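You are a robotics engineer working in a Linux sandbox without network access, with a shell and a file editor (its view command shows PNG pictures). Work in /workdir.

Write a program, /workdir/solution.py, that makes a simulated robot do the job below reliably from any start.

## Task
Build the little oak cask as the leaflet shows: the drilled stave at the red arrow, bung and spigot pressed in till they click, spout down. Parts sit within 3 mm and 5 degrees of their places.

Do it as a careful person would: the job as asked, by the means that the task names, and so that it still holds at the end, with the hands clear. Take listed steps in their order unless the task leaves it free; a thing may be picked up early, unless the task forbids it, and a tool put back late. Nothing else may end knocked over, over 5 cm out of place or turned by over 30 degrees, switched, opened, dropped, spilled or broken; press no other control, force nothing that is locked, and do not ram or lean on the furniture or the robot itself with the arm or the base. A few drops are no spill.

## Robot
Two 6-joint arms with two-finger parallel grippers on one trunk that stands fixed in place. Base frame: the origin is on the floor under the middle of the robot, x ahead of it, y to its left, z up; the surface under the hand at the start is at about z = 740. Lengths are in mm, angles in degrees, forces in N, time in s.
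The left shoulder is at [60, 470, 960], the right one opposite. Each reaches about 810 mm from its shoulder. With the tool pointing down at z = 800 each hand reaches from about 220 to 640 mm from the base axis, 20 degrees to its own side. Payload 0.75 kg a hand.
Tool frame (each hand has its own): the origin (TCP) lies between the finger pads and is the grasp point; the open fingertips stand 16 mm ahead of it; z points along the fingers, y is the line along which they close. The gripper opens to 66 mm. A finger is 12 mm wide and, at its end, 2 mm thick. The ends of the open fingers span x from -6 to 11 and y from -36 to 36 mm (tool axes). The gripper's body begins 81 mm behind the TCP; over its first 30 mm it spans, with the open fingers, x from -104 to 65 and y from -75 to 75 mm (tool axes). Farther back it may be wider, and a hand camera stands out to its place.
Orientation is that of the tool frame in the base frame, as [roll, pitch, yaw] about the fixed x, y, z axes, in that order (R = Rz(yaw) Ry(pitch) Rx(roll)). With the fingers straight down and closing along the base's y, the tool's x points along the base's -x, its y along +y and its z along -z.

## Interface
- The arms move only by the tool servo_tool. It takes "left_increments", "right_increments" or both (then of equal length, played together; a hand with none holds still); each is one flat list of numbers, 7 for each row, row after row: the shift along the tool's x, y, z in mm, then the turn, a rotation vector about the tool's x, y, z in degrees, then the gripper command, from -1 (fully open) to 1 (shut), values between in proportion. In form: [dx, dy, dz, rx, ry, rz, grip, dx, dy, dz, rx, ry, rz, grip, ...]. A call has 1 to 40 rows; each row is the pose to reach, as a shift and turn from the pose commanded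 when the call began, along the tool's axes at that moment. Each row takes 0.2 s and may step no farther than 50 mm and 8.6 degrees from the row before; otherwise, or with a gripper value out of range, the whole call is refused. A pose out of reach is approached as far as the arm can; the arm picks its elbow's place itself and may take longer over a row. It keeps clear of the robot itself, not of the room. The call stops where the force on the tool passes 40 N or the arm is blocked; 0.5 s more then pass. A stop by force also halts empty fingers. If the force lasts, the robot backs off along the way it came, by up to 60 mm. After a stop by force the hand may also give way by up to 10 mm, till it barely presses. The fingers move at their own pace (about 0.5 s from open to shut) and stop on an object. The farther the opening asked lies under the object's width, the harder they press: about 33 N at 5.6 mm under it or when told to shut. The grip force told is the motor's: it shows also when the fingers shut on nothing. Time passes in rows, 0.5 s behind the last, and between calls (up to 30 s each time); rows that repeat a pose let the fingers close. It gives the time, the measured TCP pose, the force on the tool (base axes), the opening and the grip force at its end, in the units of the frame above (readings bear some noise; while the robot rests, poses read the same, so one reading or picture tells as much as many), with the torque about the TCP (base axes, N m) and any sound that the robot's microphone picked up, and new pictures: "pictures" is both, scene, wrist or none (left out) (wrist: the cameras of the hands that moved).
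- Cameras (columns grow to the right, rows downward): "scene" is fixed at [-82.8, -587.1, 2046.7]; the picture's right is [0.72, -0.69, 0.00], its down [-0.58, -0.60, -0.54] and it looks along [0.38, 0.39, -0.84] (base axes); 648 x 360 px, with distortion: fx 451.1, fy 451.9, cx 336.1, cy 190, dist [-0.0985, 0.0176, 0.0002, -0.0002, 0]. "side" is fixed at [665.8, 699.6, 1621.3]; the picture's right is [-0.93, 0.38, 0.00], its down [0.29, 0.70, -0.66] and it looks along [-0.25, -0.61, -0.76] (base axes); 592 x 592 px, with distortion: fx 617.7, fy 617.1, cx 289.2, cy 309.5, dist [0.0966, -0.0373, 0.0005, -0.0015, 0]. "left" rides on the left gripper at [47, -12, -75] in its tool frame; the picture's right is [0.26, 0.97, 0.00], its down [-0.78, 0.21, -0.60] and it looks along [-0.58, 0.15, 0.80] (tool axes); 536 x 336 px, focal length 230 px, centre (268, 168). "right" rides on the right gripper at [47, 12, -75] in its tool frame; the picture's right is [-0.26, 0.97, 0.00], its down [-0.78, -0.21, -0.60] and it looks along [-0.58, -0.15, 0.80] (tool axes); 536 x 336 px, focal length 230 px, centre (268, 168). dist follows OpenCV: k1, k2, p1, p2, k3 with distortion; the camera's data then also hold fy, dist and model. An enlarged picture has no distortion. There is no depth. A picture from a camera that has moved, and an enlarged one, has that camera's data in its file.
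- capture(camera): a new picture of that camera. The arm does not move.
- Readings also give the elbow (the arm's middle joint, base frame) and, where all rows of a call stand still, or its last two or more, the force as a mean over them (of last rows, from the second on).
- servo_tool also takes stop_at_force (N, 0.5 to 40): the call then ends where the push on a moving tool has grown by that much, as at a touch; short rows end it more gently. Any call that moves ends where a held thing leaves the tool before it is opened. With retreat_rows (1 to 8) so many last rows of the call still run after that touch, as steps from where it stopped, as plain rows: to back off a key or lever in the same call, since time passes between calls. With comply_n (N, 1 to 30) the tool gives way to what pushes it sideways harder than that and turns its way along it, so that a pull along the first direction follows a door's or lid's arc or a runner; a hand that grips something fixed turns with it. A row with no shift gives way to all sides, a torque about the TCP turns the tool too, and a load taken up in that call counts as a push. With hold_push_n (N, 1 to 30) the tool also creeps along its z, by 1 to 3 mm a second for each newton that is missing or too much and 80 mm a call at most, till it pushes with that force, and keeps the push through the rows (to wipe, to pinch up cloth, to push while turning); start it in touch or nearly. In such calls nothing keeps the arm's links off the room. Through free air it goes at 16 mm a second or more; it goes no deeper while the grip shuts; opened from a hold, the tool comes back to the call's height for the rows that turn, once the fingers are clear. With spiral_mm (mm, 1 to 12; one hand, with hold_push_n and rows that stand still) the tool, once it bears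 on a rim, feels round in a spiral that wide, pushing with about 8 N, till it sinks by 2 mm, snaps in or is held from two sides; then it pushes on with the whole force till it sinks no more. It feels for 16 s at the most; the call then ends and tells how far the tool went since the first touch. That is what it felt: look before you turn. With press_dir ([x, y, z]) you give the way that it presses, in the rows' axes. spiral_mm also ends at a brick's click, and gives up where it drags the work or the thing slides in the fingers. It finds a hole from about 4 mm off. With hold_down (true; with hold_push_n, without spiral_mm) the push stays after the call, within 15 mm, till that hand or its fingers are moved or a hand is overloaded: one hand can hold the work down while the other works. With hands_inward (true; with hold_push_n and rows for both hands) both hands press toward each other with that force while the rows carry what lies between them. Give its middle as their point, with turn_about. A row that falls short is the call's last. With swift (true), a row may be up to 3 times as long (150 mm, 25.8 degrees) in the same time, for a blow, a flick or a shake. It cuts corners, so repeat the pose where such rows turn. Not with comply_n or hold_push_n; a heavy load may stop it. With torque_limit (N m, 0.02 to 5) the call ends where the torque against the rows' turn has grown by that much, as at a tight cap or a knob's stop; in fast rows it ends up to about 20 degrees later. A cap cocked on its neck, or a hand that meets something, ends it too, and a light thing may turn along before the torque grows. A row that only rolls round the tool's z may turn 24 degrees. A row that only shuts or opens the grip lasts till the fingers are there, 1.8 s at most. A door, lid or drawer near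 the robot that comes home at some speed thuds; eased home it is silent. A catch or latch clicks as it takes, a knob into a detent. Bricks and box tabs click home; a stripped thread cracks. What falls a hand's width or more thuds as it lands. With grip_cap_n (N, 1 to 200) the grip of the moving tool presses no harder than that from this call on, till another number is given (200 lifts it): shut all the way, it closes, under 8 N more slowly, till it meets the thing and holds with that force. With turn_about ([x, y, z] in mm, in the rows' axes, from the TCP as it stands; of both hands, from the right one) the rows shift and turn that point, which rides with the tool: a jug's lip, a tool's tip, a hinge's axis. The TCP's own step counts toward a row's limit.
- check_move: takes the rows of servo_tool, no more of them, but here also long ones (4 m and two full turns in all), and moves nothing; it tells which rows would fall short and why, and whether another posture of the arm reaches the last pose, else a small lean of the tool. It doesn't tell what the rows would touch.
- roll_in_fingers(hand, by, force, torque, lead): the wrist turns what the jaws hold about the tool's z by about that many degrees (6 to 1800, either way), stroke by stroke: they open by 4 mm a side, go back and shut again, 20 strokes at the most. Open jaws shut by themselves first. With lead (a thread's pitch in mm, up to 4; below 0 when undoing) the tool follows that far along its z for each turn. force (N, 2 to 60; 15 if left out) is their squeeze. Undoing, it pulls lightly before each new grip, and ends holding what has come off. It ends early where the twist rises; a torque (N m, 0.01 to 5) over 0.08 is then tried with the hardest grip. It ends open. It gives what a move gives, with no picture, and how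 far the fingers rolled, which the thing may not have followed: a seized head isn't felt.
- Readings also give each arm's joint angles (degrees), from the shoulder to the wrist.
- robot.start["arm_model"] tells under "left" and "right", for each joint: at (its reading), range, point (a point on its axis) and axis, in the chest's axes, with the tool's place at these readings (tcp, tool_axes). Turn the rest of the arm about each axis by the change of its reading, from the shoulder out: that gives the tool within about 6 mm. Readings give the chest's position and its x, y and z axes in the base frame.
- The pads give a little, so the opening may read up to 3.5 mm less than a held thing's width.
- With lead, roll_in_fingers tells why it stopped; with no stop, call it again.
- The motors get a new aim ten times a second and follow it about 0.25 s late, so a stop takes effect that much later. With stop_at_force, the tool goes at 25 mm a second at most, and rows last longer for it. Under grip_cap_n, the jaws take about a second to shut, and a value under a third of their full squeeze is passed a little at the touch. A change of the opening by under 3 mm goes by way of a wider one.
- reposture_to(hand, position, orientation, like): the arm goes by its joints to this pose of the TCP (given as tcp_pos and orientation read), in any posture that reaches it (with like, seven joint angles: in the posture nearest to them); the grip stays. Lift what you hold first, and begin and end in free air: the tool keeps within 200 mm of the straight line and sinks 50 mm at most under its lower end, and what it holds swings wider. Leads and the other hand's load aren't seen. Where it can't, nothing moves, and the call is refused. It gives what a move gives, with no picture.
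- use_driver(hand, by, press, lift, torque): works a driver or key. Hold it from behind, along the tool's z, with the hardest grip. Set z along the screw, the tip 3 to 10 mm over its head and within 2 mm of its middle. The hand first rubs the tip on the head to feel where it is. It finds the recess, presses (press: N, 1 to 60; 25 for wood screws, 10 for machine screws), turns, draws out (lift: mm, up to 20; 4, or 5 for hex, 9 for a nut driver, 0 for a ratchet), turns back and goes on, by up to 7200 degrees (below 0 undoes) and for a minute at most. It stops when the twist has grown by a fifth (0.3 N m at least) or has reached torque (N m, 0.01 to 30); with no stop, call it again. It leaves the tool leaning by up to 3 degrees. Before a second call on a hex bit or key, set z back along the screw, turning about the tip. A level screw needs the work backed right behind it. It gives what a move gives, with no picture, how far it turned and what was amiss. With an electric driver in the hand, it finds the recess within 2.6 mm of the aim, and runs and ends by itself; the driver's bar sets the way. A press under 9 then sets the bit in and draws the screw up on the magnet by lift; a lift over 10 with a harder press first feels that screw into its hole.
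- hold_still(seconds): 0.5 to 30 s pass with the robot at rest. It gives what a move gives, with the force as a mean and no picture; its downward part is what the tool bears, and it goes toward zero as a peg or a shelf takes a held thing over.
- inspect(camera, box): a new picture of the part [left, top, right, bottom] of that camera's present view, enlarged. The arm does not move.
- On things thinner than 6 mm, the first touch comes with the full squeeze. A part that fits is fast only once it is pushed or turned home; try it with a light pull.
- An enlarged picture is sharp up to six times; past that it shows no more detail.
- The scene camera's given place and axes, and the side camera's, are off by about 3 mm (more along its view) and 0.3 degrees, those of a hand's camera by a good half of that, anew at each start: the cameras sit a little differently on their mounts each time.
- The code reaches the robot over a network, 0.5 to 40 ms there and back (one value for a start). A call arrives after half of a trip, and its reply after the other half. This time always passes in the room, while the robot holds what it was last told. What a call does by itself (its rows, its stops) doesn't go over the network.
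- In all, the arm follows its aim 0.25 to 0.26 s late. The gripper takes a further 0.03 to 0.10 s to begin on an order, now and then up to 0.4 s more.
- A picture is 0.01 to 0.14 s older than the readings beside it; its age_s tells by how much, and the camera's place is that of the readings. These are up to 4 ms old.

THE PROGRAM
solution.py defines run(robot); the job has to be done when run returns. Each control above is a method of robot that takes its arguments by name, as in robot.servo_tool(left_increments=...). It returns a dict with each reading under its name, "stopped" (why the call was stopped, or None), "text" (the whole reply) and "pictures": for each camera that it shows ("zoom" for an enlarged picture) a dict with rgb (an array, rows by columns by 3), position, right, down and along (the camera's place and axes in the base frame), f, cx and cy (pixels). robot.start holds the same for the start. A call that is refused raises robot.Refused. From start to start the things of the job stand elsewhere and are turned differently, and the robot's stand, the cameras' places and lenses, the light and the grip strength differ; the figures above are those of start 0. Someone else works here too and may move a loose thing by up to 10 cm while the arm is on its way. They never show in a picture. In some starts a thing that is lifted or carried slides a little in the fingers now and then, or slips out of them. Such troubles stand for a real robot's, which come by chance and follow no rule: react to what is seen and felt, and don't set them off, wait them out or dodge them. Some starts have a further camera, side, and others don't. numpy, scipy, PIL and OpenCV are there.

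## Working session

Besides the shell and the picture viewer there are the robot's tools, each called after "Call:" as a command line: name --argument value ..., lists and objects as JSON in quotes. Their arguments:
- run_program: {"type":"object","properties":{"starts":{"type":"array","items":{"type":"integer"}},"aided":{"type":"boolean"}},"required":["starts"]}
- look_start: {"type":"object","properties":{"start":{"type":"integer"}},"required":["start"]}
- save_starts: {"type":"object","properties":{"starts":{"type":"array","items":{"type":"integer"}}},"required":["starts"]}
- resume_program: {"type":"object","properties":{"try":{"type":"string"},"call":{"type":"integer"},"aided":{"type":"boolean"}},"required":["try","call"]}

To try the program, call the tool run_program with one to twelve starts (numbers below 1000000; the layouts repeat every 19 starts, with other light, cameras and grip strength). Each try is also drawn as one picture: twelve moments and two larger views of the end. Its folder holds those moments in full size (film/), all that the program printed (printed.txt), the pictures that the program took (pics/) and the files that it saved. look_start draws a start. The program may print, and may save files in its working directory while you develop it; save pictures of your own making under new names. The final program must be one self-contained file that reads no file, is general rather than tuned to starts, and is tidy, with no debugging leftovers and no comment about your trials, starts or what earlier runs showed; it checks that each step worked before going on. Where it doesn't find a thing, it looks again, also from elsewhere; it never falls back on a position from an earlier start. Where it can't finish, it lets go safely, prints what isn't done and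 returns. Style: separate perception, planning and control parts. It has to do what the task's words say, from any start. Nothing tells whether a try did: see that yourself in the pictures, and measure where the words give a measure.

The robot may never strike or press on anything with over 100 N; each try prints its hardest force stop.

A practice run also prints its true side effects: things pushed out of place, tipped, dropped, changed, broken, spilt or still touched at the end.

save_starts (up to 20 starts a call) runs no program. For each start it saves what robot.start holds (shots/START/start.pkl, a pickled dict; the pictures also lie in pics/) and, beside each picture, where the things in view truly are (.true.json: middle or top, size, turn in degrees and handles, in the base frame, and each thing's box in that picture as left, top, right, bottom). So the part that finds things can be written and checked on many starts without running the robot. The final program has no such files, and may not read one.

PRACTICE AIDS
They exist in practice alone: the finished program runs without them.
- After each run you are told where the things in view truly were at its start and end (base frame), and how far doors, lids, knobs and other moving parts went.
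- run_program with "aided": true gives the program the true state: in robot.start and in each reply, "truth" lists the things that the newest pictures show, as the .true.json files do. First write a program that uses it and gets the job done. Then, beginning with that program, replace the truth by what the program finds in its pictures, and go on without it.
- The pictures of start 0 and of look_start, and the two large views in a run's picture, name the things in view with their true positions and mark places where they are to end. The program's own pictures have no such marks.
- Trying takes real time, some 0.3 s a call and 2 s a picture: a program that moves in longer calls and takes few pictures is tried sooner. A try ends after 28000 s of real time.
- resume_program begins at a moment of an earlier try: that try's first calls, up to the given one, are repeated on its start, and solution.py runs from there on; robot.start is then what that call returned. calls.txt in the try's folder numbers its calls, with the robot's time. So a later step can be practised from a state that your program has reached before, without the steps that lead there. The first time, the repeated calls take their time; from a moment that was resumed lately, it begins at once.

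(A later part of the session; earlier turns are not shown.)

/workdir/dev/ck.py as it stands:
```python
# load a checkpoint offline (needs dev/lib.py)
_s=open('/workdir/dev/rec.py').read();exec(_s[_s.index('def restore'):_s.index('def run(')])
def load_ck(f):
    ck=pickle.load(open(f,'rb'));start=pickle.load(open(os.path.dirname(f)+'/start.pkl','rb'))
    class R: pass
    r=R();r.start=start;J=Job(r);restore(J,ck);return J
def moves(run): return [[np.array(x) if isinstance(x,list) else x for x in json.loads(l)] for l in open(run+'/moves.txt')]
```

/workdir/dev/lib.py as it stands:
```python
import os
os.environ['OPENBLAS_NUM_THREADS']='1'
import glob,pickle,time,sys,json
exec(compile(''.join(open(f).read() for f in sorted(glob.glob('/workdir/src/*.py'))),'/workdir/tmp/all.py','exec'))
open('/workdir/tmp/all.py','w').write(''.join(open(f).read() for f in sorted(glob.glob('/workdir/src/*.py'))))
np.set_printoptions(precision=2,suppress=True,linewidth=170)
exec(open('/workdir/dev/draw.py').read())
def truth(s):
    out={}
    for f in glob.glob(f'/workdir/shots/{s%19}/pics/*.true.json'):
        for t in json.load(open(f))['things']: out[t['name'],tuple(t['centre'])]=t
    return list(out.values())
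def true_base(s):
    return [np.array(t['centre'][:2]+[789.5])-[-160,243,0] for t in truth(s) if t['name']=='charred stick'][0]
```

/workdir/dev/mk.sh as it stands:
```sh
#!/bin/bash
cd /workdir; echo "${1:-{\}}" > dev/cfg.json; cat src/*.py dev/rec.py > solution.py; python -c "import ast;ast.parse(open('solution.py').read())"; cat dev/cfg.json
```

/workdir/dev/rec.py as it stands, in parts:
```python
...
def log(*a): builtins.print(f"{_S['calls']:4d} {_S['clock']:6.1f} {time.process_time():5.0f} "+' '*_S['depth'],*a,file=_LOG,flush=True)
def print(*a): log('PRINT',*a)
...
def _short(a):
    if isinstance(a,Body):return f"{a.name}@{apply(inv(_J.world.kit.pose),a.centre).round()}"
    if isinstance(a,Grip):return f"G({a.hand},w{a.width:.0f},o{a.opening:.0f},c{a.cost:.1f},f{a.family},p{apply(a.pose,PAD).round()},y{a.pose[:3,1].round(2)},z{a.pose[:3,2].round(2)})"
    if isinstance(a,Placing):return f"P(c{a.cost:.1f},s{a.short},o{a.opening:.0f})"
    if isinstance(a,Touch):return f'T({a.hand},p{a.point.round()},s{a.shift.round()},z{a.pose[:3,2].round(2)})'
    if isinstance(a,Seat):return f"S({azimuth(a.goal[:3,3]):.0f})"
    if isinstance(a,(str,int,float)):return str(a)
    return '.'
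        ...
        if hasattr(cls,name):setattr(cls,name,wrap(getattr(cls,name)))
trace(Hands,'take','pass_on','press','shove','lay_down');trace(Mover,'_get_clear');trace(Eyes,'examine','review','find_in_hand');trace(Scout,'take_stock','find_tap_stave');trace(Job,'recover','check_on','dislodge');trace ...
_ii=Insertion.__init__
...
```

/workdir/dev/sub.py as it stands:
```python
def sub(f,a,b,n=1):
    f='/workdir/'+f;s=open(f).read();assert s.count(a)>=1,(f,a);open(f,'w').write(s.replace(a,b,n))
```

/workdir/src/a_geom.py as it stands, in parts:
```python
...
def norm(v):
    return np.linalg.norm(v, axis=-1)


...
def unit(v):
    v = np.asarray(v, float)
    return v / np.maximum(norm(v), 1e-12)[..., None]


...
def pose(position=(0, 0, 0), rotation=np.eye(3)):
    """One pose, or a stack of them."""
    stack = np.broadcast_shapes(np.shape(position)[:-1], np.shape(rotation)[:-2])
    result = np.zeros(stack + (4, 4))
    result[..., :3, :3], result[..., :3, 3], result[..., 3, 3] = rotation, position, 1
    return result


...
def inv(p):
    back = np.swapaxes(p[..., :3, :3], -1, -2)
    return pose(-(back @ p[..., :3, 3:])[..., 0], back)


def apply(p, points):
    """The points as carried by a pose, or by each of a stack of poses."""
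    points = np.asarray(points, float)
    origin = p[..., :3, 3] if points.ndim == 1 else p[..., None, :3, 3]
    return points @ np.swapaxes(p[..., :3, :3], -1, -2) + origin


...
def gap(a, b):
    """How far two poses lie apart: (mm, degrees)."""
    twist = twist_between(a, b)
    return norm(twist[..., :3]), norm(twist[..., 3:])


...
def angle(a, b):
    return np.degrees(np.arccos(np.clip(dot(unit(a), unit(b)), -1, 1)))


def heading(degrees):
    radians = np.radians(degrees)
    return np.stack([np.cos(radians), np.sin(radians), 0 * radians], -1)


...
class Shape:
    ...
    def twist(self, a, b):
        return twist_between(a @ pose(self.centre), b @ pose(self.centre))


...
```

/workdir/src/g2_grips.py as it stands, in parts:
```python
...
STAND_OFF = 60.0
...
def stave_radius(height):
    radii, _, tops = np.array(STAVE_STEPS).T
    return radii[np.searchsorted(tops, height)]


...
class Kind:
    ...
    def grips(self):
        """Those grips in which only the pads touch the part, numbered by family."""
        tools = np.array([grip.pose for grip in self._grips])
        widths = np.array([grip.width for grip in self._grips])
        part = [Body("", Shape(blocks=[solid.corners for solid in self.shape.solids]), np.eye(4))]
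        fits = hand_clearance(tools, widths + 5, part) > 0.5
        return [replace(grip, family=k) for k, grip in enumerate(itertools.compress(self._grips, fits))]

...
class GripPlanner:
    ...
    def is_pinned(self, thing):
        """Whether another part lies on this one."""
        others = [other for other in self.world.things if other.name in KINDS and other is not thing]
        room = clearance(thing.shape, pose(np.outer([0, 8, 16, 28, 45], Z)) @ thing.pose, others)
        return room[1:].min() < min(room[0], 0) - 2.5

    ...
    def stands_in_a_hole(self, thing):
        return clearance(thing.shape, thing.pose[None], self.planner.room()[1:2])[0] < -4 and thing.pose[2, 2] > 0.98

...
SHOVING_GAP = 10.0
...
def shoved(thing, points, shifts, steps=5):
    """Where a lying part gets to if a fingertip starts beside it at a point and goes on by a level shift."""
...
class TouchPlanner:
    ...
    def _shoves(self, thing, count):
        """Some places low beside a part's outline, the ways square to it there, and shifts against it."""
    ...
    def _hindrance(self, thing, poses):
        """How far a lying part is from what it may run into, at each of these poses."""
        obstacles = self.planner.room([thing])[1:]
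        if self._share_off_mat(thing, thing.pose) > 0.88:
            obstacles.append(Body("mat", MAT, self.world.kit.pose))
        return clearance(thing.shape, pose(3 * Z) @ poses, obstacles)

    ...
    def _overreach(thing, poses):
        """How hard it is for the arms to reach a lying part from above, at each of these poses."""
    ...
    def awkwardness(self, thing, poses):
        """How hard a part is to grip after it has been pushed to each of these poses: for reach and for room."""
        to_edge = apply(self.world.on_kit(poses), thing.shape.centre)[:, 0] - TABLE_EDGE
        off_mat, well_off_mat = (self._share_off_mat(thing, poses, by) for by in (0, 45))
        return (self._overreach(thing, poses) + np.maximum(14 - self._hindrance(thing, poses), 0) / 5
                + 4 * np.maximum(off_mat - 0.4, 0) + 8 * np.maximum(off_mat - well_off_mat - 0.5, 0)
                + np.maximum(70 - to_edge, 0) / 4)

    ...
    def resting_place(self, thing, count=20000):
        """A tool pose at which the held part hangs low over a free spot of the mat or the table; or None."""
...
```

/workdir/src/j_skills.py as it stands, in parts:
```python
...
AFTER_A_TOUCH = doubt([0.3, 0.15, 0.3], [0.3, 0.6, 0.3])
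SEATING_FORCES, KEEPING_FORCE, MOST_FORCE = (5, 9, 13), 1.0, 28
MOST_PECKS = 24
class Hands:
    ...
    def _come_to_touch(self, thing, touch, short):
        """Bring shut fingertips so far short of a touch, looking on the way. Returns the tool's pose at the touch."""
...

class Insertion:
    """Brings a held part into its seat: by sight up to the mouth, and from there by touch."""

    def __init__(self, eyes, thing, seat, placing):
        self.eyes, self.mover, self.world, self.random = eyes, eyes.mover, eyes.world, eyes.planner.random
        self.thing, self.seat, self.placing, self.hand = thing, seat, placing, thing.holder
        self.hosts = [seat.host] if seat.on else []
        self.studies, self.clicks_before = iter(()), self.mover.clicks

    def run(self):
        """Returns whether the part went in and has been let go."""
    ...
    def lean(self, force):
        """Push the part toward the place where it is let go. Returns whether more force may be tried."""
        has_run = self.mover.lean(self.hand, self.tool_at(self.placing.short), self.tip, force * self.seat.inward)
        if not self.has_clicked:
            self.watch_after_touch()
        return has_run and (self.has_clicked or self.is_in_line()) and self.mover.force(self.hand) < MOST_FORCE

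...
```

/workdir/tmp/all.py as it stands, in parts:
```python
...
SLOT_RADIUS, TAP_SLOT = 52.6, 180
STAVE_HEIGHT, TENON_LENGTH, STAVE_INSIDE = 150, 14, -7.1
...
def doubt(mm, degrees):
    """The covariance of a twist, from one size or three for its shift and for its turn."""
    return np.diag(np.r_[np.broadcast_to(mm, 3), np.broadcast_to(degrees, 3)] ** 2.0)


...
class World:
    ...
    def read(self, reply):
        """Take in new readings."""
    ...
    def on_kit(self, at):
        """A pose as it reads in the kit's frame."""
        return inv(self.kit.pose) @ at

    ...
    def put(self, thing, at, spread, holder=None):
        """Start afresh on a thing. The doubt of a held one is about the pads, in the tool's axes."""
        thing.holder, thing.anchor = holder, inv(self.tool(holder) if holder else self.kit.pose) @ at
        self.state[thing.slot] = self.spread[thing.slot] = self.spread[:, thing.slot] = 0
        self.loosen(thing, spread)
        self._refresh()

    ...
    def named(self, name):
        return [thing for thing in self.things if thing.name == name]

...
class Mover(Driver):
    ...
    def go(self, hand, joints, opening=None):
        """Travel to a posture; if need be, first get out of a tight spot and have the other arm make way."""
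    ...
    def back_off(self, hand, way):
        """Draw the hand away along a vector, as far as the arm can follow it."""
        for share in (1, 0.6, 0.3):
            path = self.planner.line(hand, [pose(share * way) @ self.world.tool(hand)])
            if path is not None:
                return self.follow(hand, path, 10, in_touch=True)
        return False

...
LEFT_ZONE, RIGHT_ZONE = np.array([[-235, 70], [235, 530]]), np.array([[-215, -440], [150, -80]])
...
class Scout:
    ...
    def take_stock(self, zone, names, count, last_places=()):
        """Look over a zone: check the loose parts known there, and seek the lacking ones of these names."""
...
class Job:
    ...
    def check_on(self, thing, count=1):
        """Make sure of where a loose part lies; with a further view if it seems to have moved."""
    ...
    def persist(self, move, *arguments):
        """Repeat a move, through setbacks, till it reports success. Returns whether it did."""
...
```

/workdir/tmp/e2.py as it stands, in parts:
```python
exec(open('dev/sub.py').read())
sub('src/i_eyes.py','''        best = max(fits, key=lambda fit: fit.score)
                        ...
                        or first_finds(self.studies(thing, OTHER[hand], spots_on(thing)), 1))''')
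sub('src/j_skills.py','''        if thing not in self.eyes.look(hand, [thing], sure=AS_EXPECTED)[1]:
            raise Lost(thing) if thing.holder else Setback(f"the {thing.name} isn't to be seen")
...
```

View /workdir/tmp/m.png

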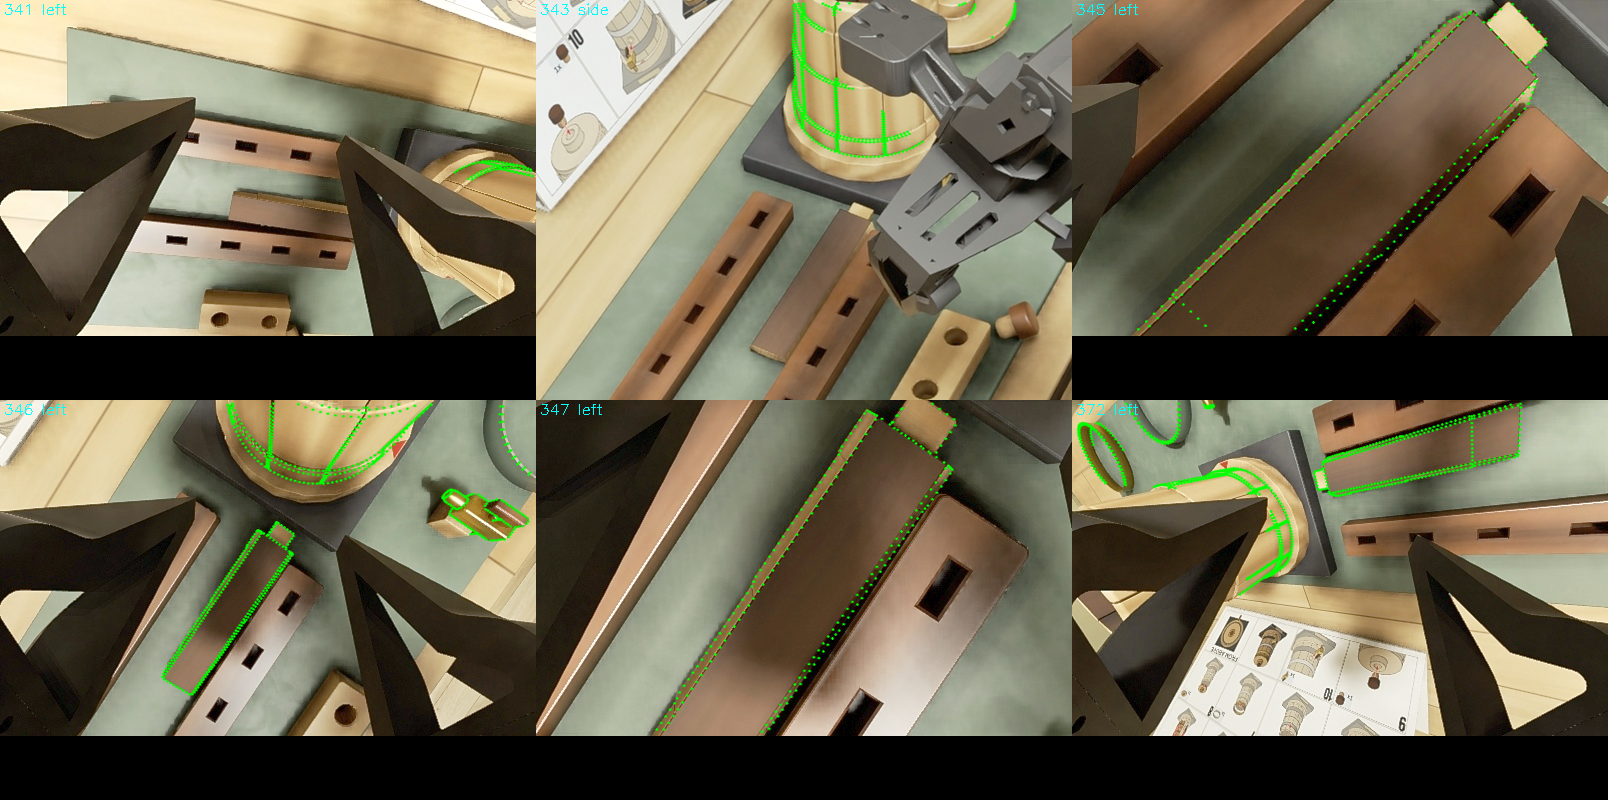

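```bash
cd /workdir; sed -n 16,118p src/g2_grips.py; sed -n 237,304p src/g2_grips.py; sed -n 452,603p src/g2_grips.py
```

```text
class Grip:
    """The tool's pose in a part's frame, the width between the pads, and how unwelcome it is."""
    pose: np.ndarray
    width: float
    cost: float = 0.0
    hand: str = None
    family: int = -1
    opening: float = FULL_OPENING
    way_out: np.ndarray = None


def grips_about(contact, closing, width, depths=(10,), cost=0.0):
    """Grips from all sides that close along one line; depth is how far the fingertips pass it."""
    square = frame(contact, Z if abs(closing @ Z) < 0.9 else X, closing)
    return [Grip(square @ turn(side * Y) @ turn(flip * Z) @ pose([-PAD[0], 0, depth - TIP]), width,
                 cost + 0.12 * (max(depths) - depth))
            for side in range(0, 360, 15) for flip in (0, 180) for depth in depths]


def stave_radius(height):
    radii, _, tops = np.array(STAVE_STEPS).T
    return radii[np.searchsorted(tops, height)]


def stave_grips():
    """Grips across a stave's or its tenon's thickness and width; near its top, also with a pad flat on a bevel."""
    grips = [grip for height in (-8.5, -11) for closing, width, depths in ((X, 7, (9,)), (Y, 18, (6.5, 4.5)))
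             for grip in grips_about(height * Z, closing, width, depths, -0.1 * height)]
    for height in (30, 58, 86, 110, 135, 142):
        radius = stave_radius(height)
        outside, corner = radius - SLOT_RADIUS, radius * heading(17.4) - SLOT_RADIUS * X
        grips += grips_about([(outside + STAVE_INSIDE) / 2, 0, height], X, outside - STAVE_INSIDE,
                             cost=0.3 * (height > 140))
        grips += grips_about([corner[0], 0, height], Y, 2 * corner[1], (7,), 0.2 + 0.4 * (height > 140))
        for side in (1, -1) * (height > 130):
            grips += grips_about([-3.6, 1.1 * side, height], heading(90 - 17.4 * side), 31.3, (9,), 1 + 0.4 * (height > 140))
    return grips


def slanted_stave_grips(edgewise, count=50000):
    """The poses, widths, spans and costs of grips that are shallow or askew, across the width or the thickness.

    Across the width, the pads have to reach over the stave's outer corners, or they squeeze it out.
    """
    random = np.random.default_rng(3)
    height, inset, side = random.uniform([4, -1, 0], [146, 1, 360], (count, 3)).T
    limits = np.array([[42], [30], [4]] if edgewise else [[25], [55], [6]])
    skew, roll, aside = limits * random.uniform(-1, 1, (3, count)) * random.random((3, count)) ** 0.7
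    corner, edge = (stave_radius(height)[:, None] * heading(17.4) - SLOT_RADIUS * X).T[:2]
    if edgewise:
        axis, middle, half = 0, np.c_[corner - 2 + 6 * inset, aside], edge
        spans = 2 * half / np.cos(np.radians(skew)) + 0.3 * np.abs(skew)
        costs = (skew / 16) ** 2 + (roll / 20) ** 2
    else:
        half = (corner + 2.5 - STAVE_INSIDE) / 2
        axis, middle = 1, np.c_[STAVE_INSIDE + half + aside, 15 * inset]
        spans = 2 * half + 0.3 * (np.abs(skew) + np.abs(roll))
        costs = (skew / 16) ** 2 + (roll / 28) ** 2
    poses = pose(np.c_[middle, height], spin(2, 90 * axis) @ spin(0, skew) @ spin(2, roll) @ spin(1, side)
                 @ spin(2, 180 * random.integers(2, size=count))) @ pose([-4, 0, 5 - TIP])
    pads = np.array([apply(poses @ pose(np.outer(way * half, Y)), box(-1, 8.8, 0, 0, -5, 15.5))[..., axis]
                     for way in (1, -1)])
    if edgewise:
        lacking = 4 - np.minimum(pads.max(2) - corner, corner - pads.min(2)).min(0)
    else:
        lacking = 8 - (np.minimum(pads.max(2), 14.2) - np.maximum(pads.min(2), -14.2)).min(0) / 2
    costs += (0.4 + 0.3 * np.maximum(lacking, 0) + 0.4 * np.maximum(lacking - 3, 0) + np.abs(aside) / 8
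              + 0.05 * np.maximum(np.abs(height - 75) - 58, 0))
    return [column[lacking < (7 if edgewise else 5)] for column in (poses, 2 * half, spans, costs)]


class Kind:
    """What is common to parts of one sort: their shape, their grips and how they come to rest."""

    def __init__(self, shape, grips, rests=(), spin_step=360):
        self.shape, self._grips = shape, grips
        self.spins = turn(np.outer(np.arange(0, 360, spin_step), Z))
        self.rests = np.array([turn(way * Z) @ turn(rest) for rest in rests
                               for way in range(0, 360, 360 if spin_step < 360 and not np.any(rest % 180) else 20)])

    @cached_property
    def grips(self):
        """Those grips in which only the pads touch the part, numbered by family."""
        tools = np.array([grip.pose for grip in self._grips])
        widths = np.array([grip.width for grip in self._grips])
        part = [Body("", Shape(blocks=[solid.corners for solid in self.shape.solids]), np.eye(4))]
        fits = hand_clearance(tools, widths + 5, part) > 0.5
        return [replace(grip, family=k) for k, grip in enumerate(itertools.compress(self._grips, fits))]

    def all_grips(self):
        return [replace(grip, pose=spin @ grip.pose) for spin in self.spins for grip in self.grips]

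    @cached_property
    def first_grips(self):
        """The poses, widths, spans, costs and families of all grips by which the part may be taken up."""
        table = [np.array(column) for column in zip(*[(grip.pose, grip.width, grip.width, grip.cost, grip.family)
                                                      for grip in self.all_grips()])]
        if self.shape in (STAVE, TAP_STAVE):
            for slanted in map(slanted_stave_grips, (True, False)):
                table = map(np.concatenate, zip(table, (*slanted, np.full(len(slanted[0]), -1))))
        return list(table)


    def _open_hand(self, hand, tools, widths, thing, obstacles, margins, slack=0.0):
        """For a hand that comes to or leaves these poses: the cost, its opening and its way out."""
        best = np.full(len(tools), np.inf), np.zeros(len(tools)), np.zeros((len(tools), 3))
        floor, firm = obstacles[:1], obstacles[1:]
        back, when_shut = -tools[:, :3, 2], hand_clearance(tools, widths, firm[:1])
        for margin in margins:
            openings = np.minimum(widths + margin, FULL_OPENING)
            inside = hand_clearance(tools, openings, floor) + 3
            inside = np.minimum(np.where(inside < 2, 0, inside), when_shut)
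            for bodies, leeway in ((firm, 0), ([thing], 2)):
                live = np.flatnonzero(inside > 0.8)
                inside[live] = np.minimum(inside[live], hand_clearance(tools[live], openings[live], bodies) + leeway)
            for ways in (back, unit(back + 2 * Z)):
                cost, room = np.full(len(tools), 0.08 * (margins[0] - margin) + 0.1 * (ways is not back)), inside.copy()
                for distance in (8, 20, 38, STAND_OFF):
                    live = np.flatnonzero((room > 0.8) & (cost + 0.3 * np.maximum(4 - room, 0) < best[0]))
                    moved = pose(distance * ways[live]) @ tools[live]
                    room[live] = np.min([room[live], hand_clearance(moved, openings[live], firm) - distance / 20,
                                         hand_clearance(moved, openings[live], [thing]) + 2], 0)
                cost[live] += self.strain_at(hand, moved, slack=slack)
                cost += np.where(room > 0.8, 0.3 * np.maximum(4 - room, 0), np.inf)
                better = cost < best[0]
                for kept, new in zip(best, (cost, openings, ways)):
                    kept[better] = new[better]
        live = np.flatnonzero(np.isfinite(best[0]))
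        if len(live):
            forearms = self.planner.forearms(hand, self.world.posture(hand, tools[live]))
            best[0][live[clearance(LIMB, forearms, obstacles) < 12]] = np.inf
        return best

    def is_pinned(self, thing):
        """Whether another part lies on this one."""
        others = [other for other in self.world.things if other.name in KINDS and other is not thing]
        room = clearance(thing.shape, pose(np.outer([0, 8, 16, 28, 45], Z)) @ thing.pose, others)
        return room[1:].min() < min(room[0], 0) - 2.5

    def is_borne(self, thing):
        """Whether what touches a part lies all round its middle, so that it can rest as it seems to."""
        skin = apply(thing.pose, np.vstack([solid.skin for solid in thing.shape.bulk]))
        touching = skin[np.min([body.distance(skin) for body in self.planner.room([thing])], 0) < 4]
        return ((touching - thing.centre) @ circle(1, 0, 8).T > -10).any(0).all()

    def stands_in_a_hole(self, thing):
        return clearance(thing.shape, thing.pose[None], self.planner.room()[1:2])[0] < -4 and thing.pose[2, 2] > 0.98

    def ways_to_take(self, thing, lasts, shunned=(), most=2400):
        """Grips for a part where it lies, above all those that are among the lasts as well."""
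        poses, widths, spans, costs, families = KINDS[thing.name].first_grips
        tools, ways = thing.pose @ poses, []
        obstacles = self.planner.room([thing]) + [STAND]
        if self.stands_in_a_hole(thing):
            costs = np.where(families < 0, np.inf, costs)
        for place in shunned:
            costs = costs + 1.5 * (norm(apply(tools, -30 * Z) - apply(place, -30 * Z)) < 20)
        for hand in HANDS:
            own, live = np.full(len(tools), np.inf), np.flatnonzero(tools[:, 2, 2] < 0.3)
            own[live] = costs[live] + self.strain_at(hand, tools[live], pose(30 * Z) @ tools[live])
            onward = np.where(np.isin(families, [grip.family for grip in lasts if grip.hand == hand]), 0, HAND_OVER_COST)
            found = []
            for batch in cheapest_first(own + onward, 150, most):
                found += [Grip(poses[k], widths[k], own[k] + cost, hand, families[k], opening, way_out)
                          for k, cost, opening, way_out in zip(batch, *self._open_hand(
                              hand, tools[batch], spans[batch], thing, obstacles, (18, 12, 7))) if np.isfinite(cost)]
                if len(found) > 30:
                    break
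            ways += found
        return ways



@dataclass
class Touch:
    """Shut fingertips that come along a way to a point and then go on by a shift, all in a part's frame."""
    hand: str
    pose: np.ndarray
    point: np.ndarray
    way: np.ndarray
    shift: np.ndarray


def shoved(thing, points, shifts, steps=5):
    """Where a lying part gets to if a fingertip starts beside it at a point and goes on by a level shift."""
    turning = (thing.shape.radius * (0.57 if thing.shape in (STAVE, TAP_STAVE, STICK) else 0.8)) ** 2
    step = unit(shifts) * np.maximum(norm(shifts) - SHOVING_GAP, 0)[..., None] / steps
    at, contact = thing.pose, points + SHOVING_GAP * unit(shifts)
    for k in range(steps):
        across = np.cross(Z, contact + k * step - apply(at, thing.shape.centre))
        radians = (dot(across, step) / (turning + dot(across, across)))[..., None]
        at = thing.shape.nudged(at, np.concatenate([step - radians * across, np.degrees(radians) * Z], -1))
    return at


def pressing_points(thing, seat):
    """Where a part that hangs short of its seat is pressed."""
    if thing.name in HOOPS or thing.name == "lid":
        radius, height = (thing.shape.corners[:, 0].max() - 0.5, thing.shape.corners[:, 2].max())
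        rim = circle(44, 7.3, 36) if thing.name == "lid" else circle(radius, height, 36)
        return apply(thing.pose, rim[np.argsort(-apply(thing.pose, rim)[:, 2])[:7]])
    ends = {"stick": 120 * Z, "bung": 14.1 * Z, "spigot": -39.1 * X}
    return apply(thing.pose, np.array([ends.get(seat.name, [-2.5, 0, STAVE_HEIGHT])]))


class TouchPlanner:
    def __init__(self, grips):
        self.grips, self.planner, self.world, self.random = grips, grips.planner, grips.world, grips.planner.random

    def touch(self, thing, points, way, shifts, costs=0.0, spare=0.0, count=4000):
        """The best way to come along way to one of these points, each with its shift and its cost; or None.

        On the way there, the hand keeps farther from the part by spare.
        """
        which = self.random.integers(len(points), size=count)
        tools = frame(0 * Z, way + 0.75 * self.random.normal(size=(count, 3)), self.random.normal(size=(count, 3)))
        corners = apply(tools, FINGERTIPS)
        foremost = np.exp(corners @ way - (corners @ way).max(1, keepdims=True))
        tools = pose(points[which] - (corners * foremost[..., None]).sum(1) / foremost.sum(1, keepdims=True)) @ tools
        slant = angle(tools[:, :3, 2], way)
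        costs = np.where(slant < 62, slant / 40, np.inf) + np.broadcast_to(costs, len(points))[which]
        stages = [pose(-4 * way) @ tools, pose(-14 * way) @ tools, pose(-14 * way) @ tools @ pose(-STAND_OFF * Z),
                  *[pose(share * shifts[which]) @ tools for share in (1, 0.5, 0)]]
        obstacles, found = self.planner.room([thing]) + [STAND], []
        for hand in HANDS:
            own = costs + self.grips.strain_at(hand, *stages)
            for batch in cheapest_first(own, 100, count // 5):
                room = np.min([hand_clearance(stage[batch], 0, obstacles) + 1.5 for stage in stages]
                              + [hand_clearance(stage[batch], 0, [thing]) + 2 - spare for stage in stages[:2]], 0)
                room[clearance(LIMB, self.planner.forearms(hand, self.world.posture(hand, tools[batch])), obstacles) < 12] = 0
                found += [(own[k] + 0.3 * max(4 - free, 0), hand, k) for k, free in zip(batch, room) if free > 1]
                if sum(other == hand for _, other, _ in found) > 10:
                    break
        if not found:
            return None
        _, hand, k = min(found)
        back = inv(thing.pose)
        return Touch(hand, back @ tools[k], apply(back, points[which[k]]), *[way, shifts[which[k]]] @ thing.pose[:3, :3])

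    def _shoves(self, thing, count):
        """Some places low beside a part's outline, the ways square to it there, and shifts against it."""
        corners = apply(thing.pose, thing.shape.corners)
        outline = corners[ConvexHull(corners[:, :2]).vertices] * [1, 1, 0]
        sides = np.roll(outline, -1, 0) - outline
        k = self.random.choice(len(sides), count, p=norm(sides) / norm(sides).sum())
        inward = np.cross(Z, unit(sides[k]))
        ways = unit(inward + unit(sides[k]) * self.random.uniform(-0.6, 0.6, (count, 1)))
        points = outline[k] + sides[k] * self.random.random((count, 1))
        skin = apply(thing.pose, np.vstack([solid.skin for solid in thing.shape.bulk]))
        bottoms = np.where(norm((skin - points[:, None])[..., :2]) < 22, skin[:, 2], np.inf).min(1)
        points += np.outer(bottoms + self.random.uniform(2.5, 6, count), Z) - ways * self.random.uniform(7, 22, (count, 1))
        return points, inward, ways * self.random.uniform(25, 85, (count, 1))

    def _share_off_mat(self, thing, poses, by=0.0):
        """The share of a part that lies farther than so much beyond the mat's edge."""
        points = apply(self.world.on_kit(poses), thing.shape.points[::7])
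        return (MAT.distance(points * [1, 1, 0] + (MAT_LEVEL - 1) * Z) > by).mean(-1)

    def _hindrance(self, thing, poses):
        """How far a lying part is from what it may run into, at each of these poses."""
        obstacles = self.planner.room([thing])[1:]
        if self._share_off_mat(thing, thing.pose) > 0.88:
            obstacles.append(Body("mat", MAT, self.world.kit.pose))
        return clearance(thing.shape, pose(3 * Z) @ poses, obstacles)

    @staticmethod
    def _overreach(thing, poses):
        """How hard it is for the arms to reach a lying part from above, at each of these poses."""
        grips = np.array([grip.pose for grip in KINDS[thing.name].all_grips()])
        _, slope, rise = (thing.pose @ grips)[:, 2, :3].T
        from_above = grips[np.argsort(np.abs(slope) + 2 * np.maximum(rise + 0.55, 0))[:60]]
        wrists = apply(poses, apply(from_above, -HAND_LENGTH * Z))
        spans = np.min([norm(wrists - shoulder) + 0.3 * np.maximum(shoulder[2] - wrists[..., 2], 0)
                        for shoulder in SHOULDER.values()], (0, 2))
        return np.maximum(spans - 560, 0) / 14

    def awkwardness(self, thing, poses):
        """How hard a part is to grip after it has been pushed to each of these poses: for reach and for room."""
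        to_edge = apply(self.world.on_kit(poses), thing.shape.centre)[:, 0] - TABLE_EDGE
        off_mat, well_off_mat = (self._share_off_mat(thing, poses, by) for by in (0, 45))
        return (self._overreach(thing, poses) + np.maximum(14 - self._hindrance(thing, poses), 0) / 5
                + 4 * np.maximum(off_mat - 0.4, 0) + 8 * np.maximum(off_mat - well_off_mat - 0.5, 0)
                + np.maximum(70 - to_edge, 0) / 4)

    def shove(self, thing, least_gain, count=1200):
        """A touch that pushes a lying part to where it is less awkward by so much; or None."""
        if self.grips.stands_in_a_hole(thing):
            return None
        points, inward, shifts = self._shoves(thing, count)
        ends = shoved(thing, points, shifts)
        room = np.min([self._hindrance(thing, poses) for poses in (shoved(thing, points, shifts / 2), ends)], 0)
        gains = self.awkwardness(thing, thing.pose[None]) - self.awkwardness(thing, ends)
        toward_end = np.abs((points + SHOVING_GAP * unit(shifts) - thing.centre) @ thing.pose[:3, 2])
        gains -= np.clip((toward_end - 55) / 10, 0, 1.8)
        skew = angle(shifts, ((ends @ inv(thing.pose))[:, :3, :3] @ inward[..., None])[..., 0])
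        usable = (room > min(self._hindrance(thing, thing.pose[None])[0], 6) - 2) & (gains > least_gain) & (skew < 38)
        usable &= self._overreach(thing, ends) < max(self._overreach(thing, thing.pose[None])[0] + 0.7, 1.5)
        if not usable.any():
            return None
        return self.touch(thing, points[usable], -Z, shifts[usable], norm(shifts[usable]) / 100 - gains[usable], 4, 30000)

    def resting_place(self, thing, count=20000):
        """A tool pose at which the held part hangs low over a free spot of the mat or the table; or None."""
        hand, world = thing.holder, self.world
        side = 1 if hand == "left" else -1
        spots = self.random.uniform([-150, 130], [40, 500], (count, 2)) * [1, side]
        in_hand = inv(world.tool(hand)) @ thing.pose
        parts = pose(np.c_[spots, floor_heights(spots)], Rotation.random(count, self.random).as_matrix())
        parts = world.kit.pose @ parts @ pose(-thing.shape.centre)
        bodies = [Body("", thing.shape, in_hand), *hand_bodies(hand, np.eye(4), world.opening[hand] + 12)]
        corners = np.vstack([apply(body.pose, body.shape.corners[::len(body.shape.corners) // 48 + 1]) for body in bodies])
        floors = apply(parts, thing.shape.centre)[:, 2]
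        lifts = floors - apply(parts @ inv(in_hand), corners)[..., 2].min(1) + 5
        tools = pose(np.outer(lifts, Z)) @ parts @ inv(in_hand)
        costs = lifts / 8 + 10 * (parts[:, 2, 2] < 0) * (thing.name == "lid") + self.grips.strain_at(hand, tools, pose(50 * Z) @ tools)
        obstacles = self.planner.room()
        for batch in cheapest_first(costs, 100, 1500):
            joints = world.posture(hand, tools[batch])
            free = ((self.planner.arm_clearance(hand, joints, obstacles[1:], FULL_OPENING) > 12)
                    & (self.planner.arm_clearance(hand, joints, obstacles[:1]) > -3))
            if free.any():
                return tools[batch[free][0]]
        return None
```

```bash
cd /workdir; sed -n 96,138p src/c_kit.py; sed -n 119,160p src/h_control.py; sed -n 237,263p src/h_control.py
```

```text
def finger_solid(side, *sections):
    """A piece of a finger in the tool's frame, from cross-sections (z, least x, most x, least y, most y)."""
    return np.array([(x, side * y, z) for z, x0, x1, y0, y1 in sections for x in (x0, x1) for y in (y0, y1)])


def finger_shape(side):
    tip, knuckle = (15.5, -1, 8.8, 0, 1.8), (-42, -22.5, 26, 3.5, 26)
    return Shape(blocks=[finger_solid(side, tip, (0, -6.8, 13.4, 0, 8.3), knuckle),
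                         finger_solid(side, knuckle, (-56, -28, 30, 4.5, 30), (-81, -18, 22, 4, 40))])


def open_fingers_shape():
    """The edges by which a hand's camera finds its own place on the hand."""
    def both(*sections):
        return [finger_solid(side, *sections) + side * FULL_OPENING / 2 * Y for side in (1, -1)]

    knuckle, window = (-40, -11, 22.3, 0, 17), np.array([[4.5, 0, -5.1], [14.1, 0, -40], [-2.2, 0, -40]])
    return Shape(both((15.5, -1, 8.8, 0, 1.8), knuckle),
                 [(window + side * FULL_OPENING / 2 * Y, -side * Y) for side in (1, -1)],
                 both(knuckle, (-52, -14, 31, 0, 23), (-81, -14, 31, 0, 36)), 1.5)


FULL_OPENING = 66.0
PAD, FINGERTIPS = np.array([2.5, 0, 6]), box(-1, 8.8, -1.8, 1.8, 15.5, 15.5)
KIT, FIXTURES, FLOOR = kit_shapes()
MAT = Shape(blocks=[FLOOR.solids[0].corners])
WALLS = Shape(blocks=[box(-900, 600, -760, -715, -100, 1000), box(545, 600, -760, 900, -100, 1000)])
LEAFLET, OPEN_FINGERS = leaflet_shape(), open_fingers_shape()
STAVE, TAP_STAVE, STICK = stave_shape(), stave_shape(tap_hole_marks()), stick_shape()
TAP_HOLE_ONLY = Shape(marks=tap_hole_marks(), blocks=[box(-6, 6, -9, 9, 45, 64)])
HOOPS = {"iron hoop": hoop_shape(62.8, 20), "steel hoop": hoop_shape(60.3, 16), "brass hoop": hoop_shape(57.8, 16)}
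LID, BUNG, SPIGOT = lid_shape(), bung_shape(), spigot_shape()
# What is left of a part without the end that goes into a hole.
CORES = {STAVE: Shape(blocks=[STAVE.bulk[0].corners]), STICK: Shape(blocks=[lathe([(8.6, 21), (8.6, 120)])]),
         BUNG: Shape(blocks=[BUNG.solids[1].corners]), SPIGOT: Shape(blocks=[SPIGOT.bulk[0].corners])}
FINGERS = {side: finger_shape(side) for side in (1, -1)}
RAIL = np.vstack([box(-19, 22, -76, 76, -110, -77), box(-36, 30, -15, 15, -110, -77)])
BRACKET = np.array([[x, y, z] for y in (-24, 24) for x, z in ((-30, -110), (-104, -91), (-117, -120), (-108, -145), (-30, -145))])
PALM = Shape(blocks=[RAIL, box(-30, 32, -40, 40, -150, -110), BRACKET,
                     box(30, 63, -24, 24, -95, -65), box(-30, 30, -32, 32, -225, -150)])
LIMB = Shape(blocks=[box(-32, 32, -32, 32, -20, 320)])
STAND = Body("stand", Shape(blocks=[box(-300, 170, -600, 600, 770, 835), box(0, 120, 410, 530, 835, 1000),
                                    box(0, 120, -530, -410, 835, 1000)]), np.eye(4))
    def follow(self, hand, path, pace=38.0, opening=None, in_touch=False):
        """Lead the readings through these postures. Returns whether the move ran to its end."""
        if opening is not None:
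            self.opening[hand] = opening
        path, lag = np.atleast_2d(path), self.lag[hand]
        steps = np.diff(np.vstack([self.world.joints[hand], path]), axis=0)
        ways = np.clip(steps / np.minimum(0.15, 0.1 * np.abs(steps).max(1, keepdims=True) + 1e-6), -1, 1)
        finished = self._play(hand, self._in_rows(hand, path, lag.lead(ways), pace), np.inf if in_touch else 6)
        if finished and not in_touch:
            lag.learn(self.aim[hand] - self.world.joints[hand], steps)
        return finished

    def grip(self, hand, opening):
        self.opening[hand] = min(opening, FULL_OPENING)
        self._play(hand, np.array([self.aim[hand]] * 3))
        return self.world.opening[hand]

    def force(self, hand):
        return norm(np.array(self.reply[hand + "_force"]))

    def _shift_aim(self, hand, aim, step):
        return self._play(hand, np.linspace(self.aim[hand], aim, int(np.abs(aim - self.aim[hand]).max() / step) + 3)[1:])

    def ease(self, hand):
        """Take the strain off an arm that has pressed on something."""
        self._shift_aim(hand, self.world.joints[hand] + self.lag[hand].lead(0), 1.2)

    def slopes(self, hand, point):
        """How a point that rides with the tool moves with each joint, in m per radian."""
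        tools = self.world.reach(hand, self.world.joints[hand] + 0.01 * np.eye(6))[0]
        return np.degrees(apply(tools @ inv(self.world.tool(hand)), point) - point) / 10

    def give(self, hand, point, force):
        """How many degrees each joint gives under a force at a point that rides with the tool."""
        return self.slopes(hand, point) @ force / JOINT_STIFFNESS

    def lean(self, hand, tool, point, force):
        """Aim beyond a pose by just as much as makes a point of the hand push with this force when it is there."""
        aim = self.world.posture(hand, tool) + self.give(hand, point, force)
        ways = np.clip((aim - self.world.joints[hand]) / 0.15, -1, 1)
        return self._shift_aim(hand, aim + self.lag[hand].lead(ways), 0.55)

    def slide(self, hand, *tools, pace=12.0, **options):
        """Lead the tool straight through these poses."""
        path = self.planner.line(hand, tools)
        if path is None:
            raise Setback(f"the {hand} arm can't follow a line")
        if not self.follow(hand, path, pace, **options):
            raise Setback(f"the {hand} hand was stopped")

    def back_off(self, hand, way):
        """Draw the hand away along a vector, as far as the arm can follow it."""
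        for share in (1, 0.6, 0.3):
            path = self.planner.line(hand, [pose(share * way) @ self.world.tool(hand)])
            if path is not None:
                return self.follow(hand, path, 10, in_touch=True)
        return False

    def land(self, hand, start, tool):
        """Come to a pose from about a start, with every joint running: one that is to move just a little sticks."""
        world = self.world
        first, goal = world.posture(hand, np.array([start, tool]))
        ways = np.where(np.abs(goal - first) > 0.15, np.sign(goal - first), list(itertools.product((1, -1), repeat=6)))
        firsts = goal - ways * np.maximum(np.abs(goal - first), LEAST_STEP)
        points = np.vstack([FINGERTIPS, *[apply(inv(world.tool(hand)) @ thing.pose, thing.shape.corners)
                                          for thing in world.held_by(hand)]])
        stray = norm(apply(world.reach(hand, firsts)[0], points) - apply(start, points)).max(1)
        if not self.follow(hand, [firsts[stray.argmin()], goal], 4.5):
            raise Setback(f"the {hand} hand was stopped")
```

```bash
cd /workdir; cat > tmp/e3.py <<'EOF'
exec(open('dev/sub.py').read())
s=open('src/g2_grips.py').read()
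a=s.index('    def shove(self, thing, least_gain, count=1200):');b=s.index('    def resting_place(')
s=s[:a]+'''    def _gains(self, thing, middles, ends):
        """How much less awkward a part is at the end of each of these ways; -inf where it isn't free to go."""
        now = thing.pose[None]
        room = np.minimum(self._hindrance(thing, middles), self._hindrance(thing, ends))
        is_free = room > min(self._hindrance(thing, now)[0], 6) - 2
        in_reach = self._overreach(thing, ends) < max(self._overreach(thing, now)[0] + 0.7, 1.5)
        return np.where(is_free & in_reach, self.awkwardness(thing, now) - self.awkwardness(thing, ends), -np.inf)

    def _best_way(self, thing, points, shifts, gains, least_gain, spare):
        usable = gains > least_gain
        if not usable.any() or self.grips.stands_in_a_hole(thing):
            return None
        costs = norm(shifts[usable]) / 100 - gains[usable]
        return self.touch(thing, points[usable], -Z, shifts[usable], costs, spare, 30000)

    def shove(self, thing, least_gain, count=1200):
        """A touch that pushes a lying part to where it is less awkward by so much; or None."""
        points, inward, shifts = self._shoves(thing, count)
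        ends = shoved(thing, points, shifts)
        toward_end = np.abs((points + SHOVING_GAP * unit(shifts) - thing.centre) @ thing.pose[:3, 2])
        gains = self._gains(thing, shoved(thing, points, shifts / 2), ends) - np.clip((toward_end - 55) / 10, 0, 1.8)
        skew = angle(shifts, ((ends @ inv(thing.pose))[:, :3, :3] @ inward[..., None])[..., 0])
        return self._best_way(thing, points, shifts, np.where(skew < 38, gains, -np.inf), least_gain, 4)

    def drag(self, thing, least_gain, count=1200):
        """The same for a touch on top of a stave that lies flat, which takes it along by friction."""
        if "stave" not in thing.name or abs(thing.pose[2, 0]) < 0.8:
            return None
        heights = self.random.uniform(20, 130, count)
        tops = np.where(thing.pose[2, 0] < 0, STAVE_INSIDE, stave_radius(heights) - SLOT_RADIUS)
        points = apply(thing.pose, np.outer(tops, X) + np.outer(heights, Z))
        shifts = heading(self.random.uniform(0, 360, count)) * self.random.uniform(15, 85, (count, 1))
        gains = self._gains(thing, pose(shifts / 2) @ thing.pose, pose(shifts) @ thing.pose) - np.abs(heights - 72) / 80
        return self._best_way(thing, points, shifts, gains, least_gain, 0)

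'''+s[b:]
open('src/g2_grips.py','w').write(s)
sub('src/j_skills.py','''

class Insertion:''','''
    def drag(self, thing, touch):
        """Press the fingertips lightly on top of a lying part and draw it along."""
        hand, world, mover = touch.hand, self.world, self.mover
        tool, shift = self._come_to_touch(thing, touch, 4), thing.pose[:3, :3] @ touch.shift
        point = apply(thing.pose, touch.point)
        mover.lean(hand, tool, point, -DRAGGING_FORCE * Z)
        start = world.tool(hand)
        for goal in pose(np.outer([0.35, 0.7, 1], shift)) @ tool:
            has_run = mover.lean(hand, goal, point, DRAGGING_FORCE * (0.7 * unit(shift) - Z))
            if not has_run or gap(goal, world.tool(hand))[0] > 9:
                break
        gone = (world.tool(hand) - start)[:3, 3] * [1, 1, 0]
        world.put(thing, pose(0.8 * gone) @ thing.pose, doubt([8, 8, 2], [4, 4, 7]))
        mover.back_off(hand, 0.6 * STAND_OFF * unit(Z - 0.5 * tool[:3, 2]))


class Insertion:''')
sub('src/j_skills.py','''SEATING_FORCES, KEEPING_FORCE, MOST_FORCE = (5, 9, 13), 1.0, 28''','''SEATING_FORCES, KEEPING_FORCE, DRAGGING_FORCE, MOST_FORCE = (5, 9, 13), 1.0, 4.0, 28''')
sub('dev/rec.py',"'press','shove',","'press','shove','drag',")
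sub('dev/rec.py',"'review','find_in_hand')","'review','find_in_hand','find_swung')")
EOF
python tmp/e3.py
cat > dev/x_drag.py <<'EOF'
def experiment(J):
    J.persist(J.scout.get_bearings)
    J.scout.take_stock(LEFT_ZONE,['stick','stave'],6);J.planner.unseen_height=12
    w=J.world
    flat=[t for t in w.named('stave') if abs(t.pose[2,0])>0.8 and not J.grips.is_pinned(t)]
    flat.sort(key=lambda t:-J.touches.awkwardness(t,t.pose[None])[0])
    log('flat',[(_short(t),round(J.touches.awkwardness(t,t.pose[None])[0],1),round(t.pose[2,0],2)) for t in flat])
    n=0
    for t in flat:
        try:
            J.check_on(t)
            touch=J.touches.drag(t,-0.5)
            if not touch: log('no drag');continue
            before=w.on_kit(t.pose);sh=before[:3,:3]@touch.shift
            J.hands.drag(t,touch)
            exp=apply(w.on_kit(t.pose),t.shape.centre)-apply(before,t.shape.centre)
            try: J.check_on(t,2)
            except Lost: log('lost')
            log('RESULT up',round(before[2,0],2),'planned',sh.round(),'expected',exp.round(),'got',(apply(w.on_kit(t.pose),t.shape.centre)-apply(before,t.shape.centre)).round(1),'turn',t.shape.twist(before,w.on_kit(t.pose))[3:].round())
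            n+=1
            if n==3:break
        except Setback as e: log('setback',e)
    J.persist(J.withdraw)
EOF
cat > tmp/t1.py <<'EOF'
exec(open('dev/lib.py').read());exec(open('dev/ck.py').read())
for f in ['runs/024_start71/ck0736.pkl','runs/024_start50/ck0775.pkl','runs/024_start39/ck0584.pkl','runs/024_start39/ck0731.pkl']:
    J=load_ck(f);w=J.world
    for t in w.named('stave'):
        if t.seated: continue
        t0=time.time();T=J.touches.drag(t,0.3)
        print(f[-20:],apply(w.on_kit(t.pose),t.shape.centre).round(),round(t.pose[2,0],2),J.touches.awkwardness(t,t.pose[None]),T and (T.hand,T.point.round(),(t.pose[:3,:3]@T.shift).round(),(t.pose@T.pose)[:3,2]),round(time.time()-t0,1))
EOF
timeout 300 python -u tmp/t1.py
```

```text
4_start71/ck0736.pkl [-32. 168. -33.] -1.0 [2.69] ('left', array([-7.,  0., 85.]), array([16., 14.,  0.]), array([ 0.07,  0.02, -1.  ])) 1.8
4_start50/ck0775.pkl [206. 175. -44.] -1.0 [17.46] ('left', array([-7.,  0., 24.]), array([-72.,  44.,   0.]), array([ 0.54, -0.24, -0.81])) 0.8
4_start39/ck0584.pkl [108. 211. -25.] -0.99 [11.46] ('left', array([-7.,  0., 77.]), array([-15.,  -6.,  -0.]), array([ 0.48, -0.11, -0.87])) 1.2
4_start39/ck0584.pkl [ 96. 269. -30.] -0.97 [3.8] ('left', array([-7., -0., 72.]), array([10., 72.,  0.]), array([ 0.38, -0.09, -0.92])) 1.1
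4_start39/ck0731.pkl [ 21.  93. -23.] 0.36 [2.14] None 0.0
```

```bash
cd /workdir; dev/mk.sh '{"exp":"/workdir/dev/x_drag.py"}'
```

```text
{"exp":"/workdir/dev/x_drag.py"}
```

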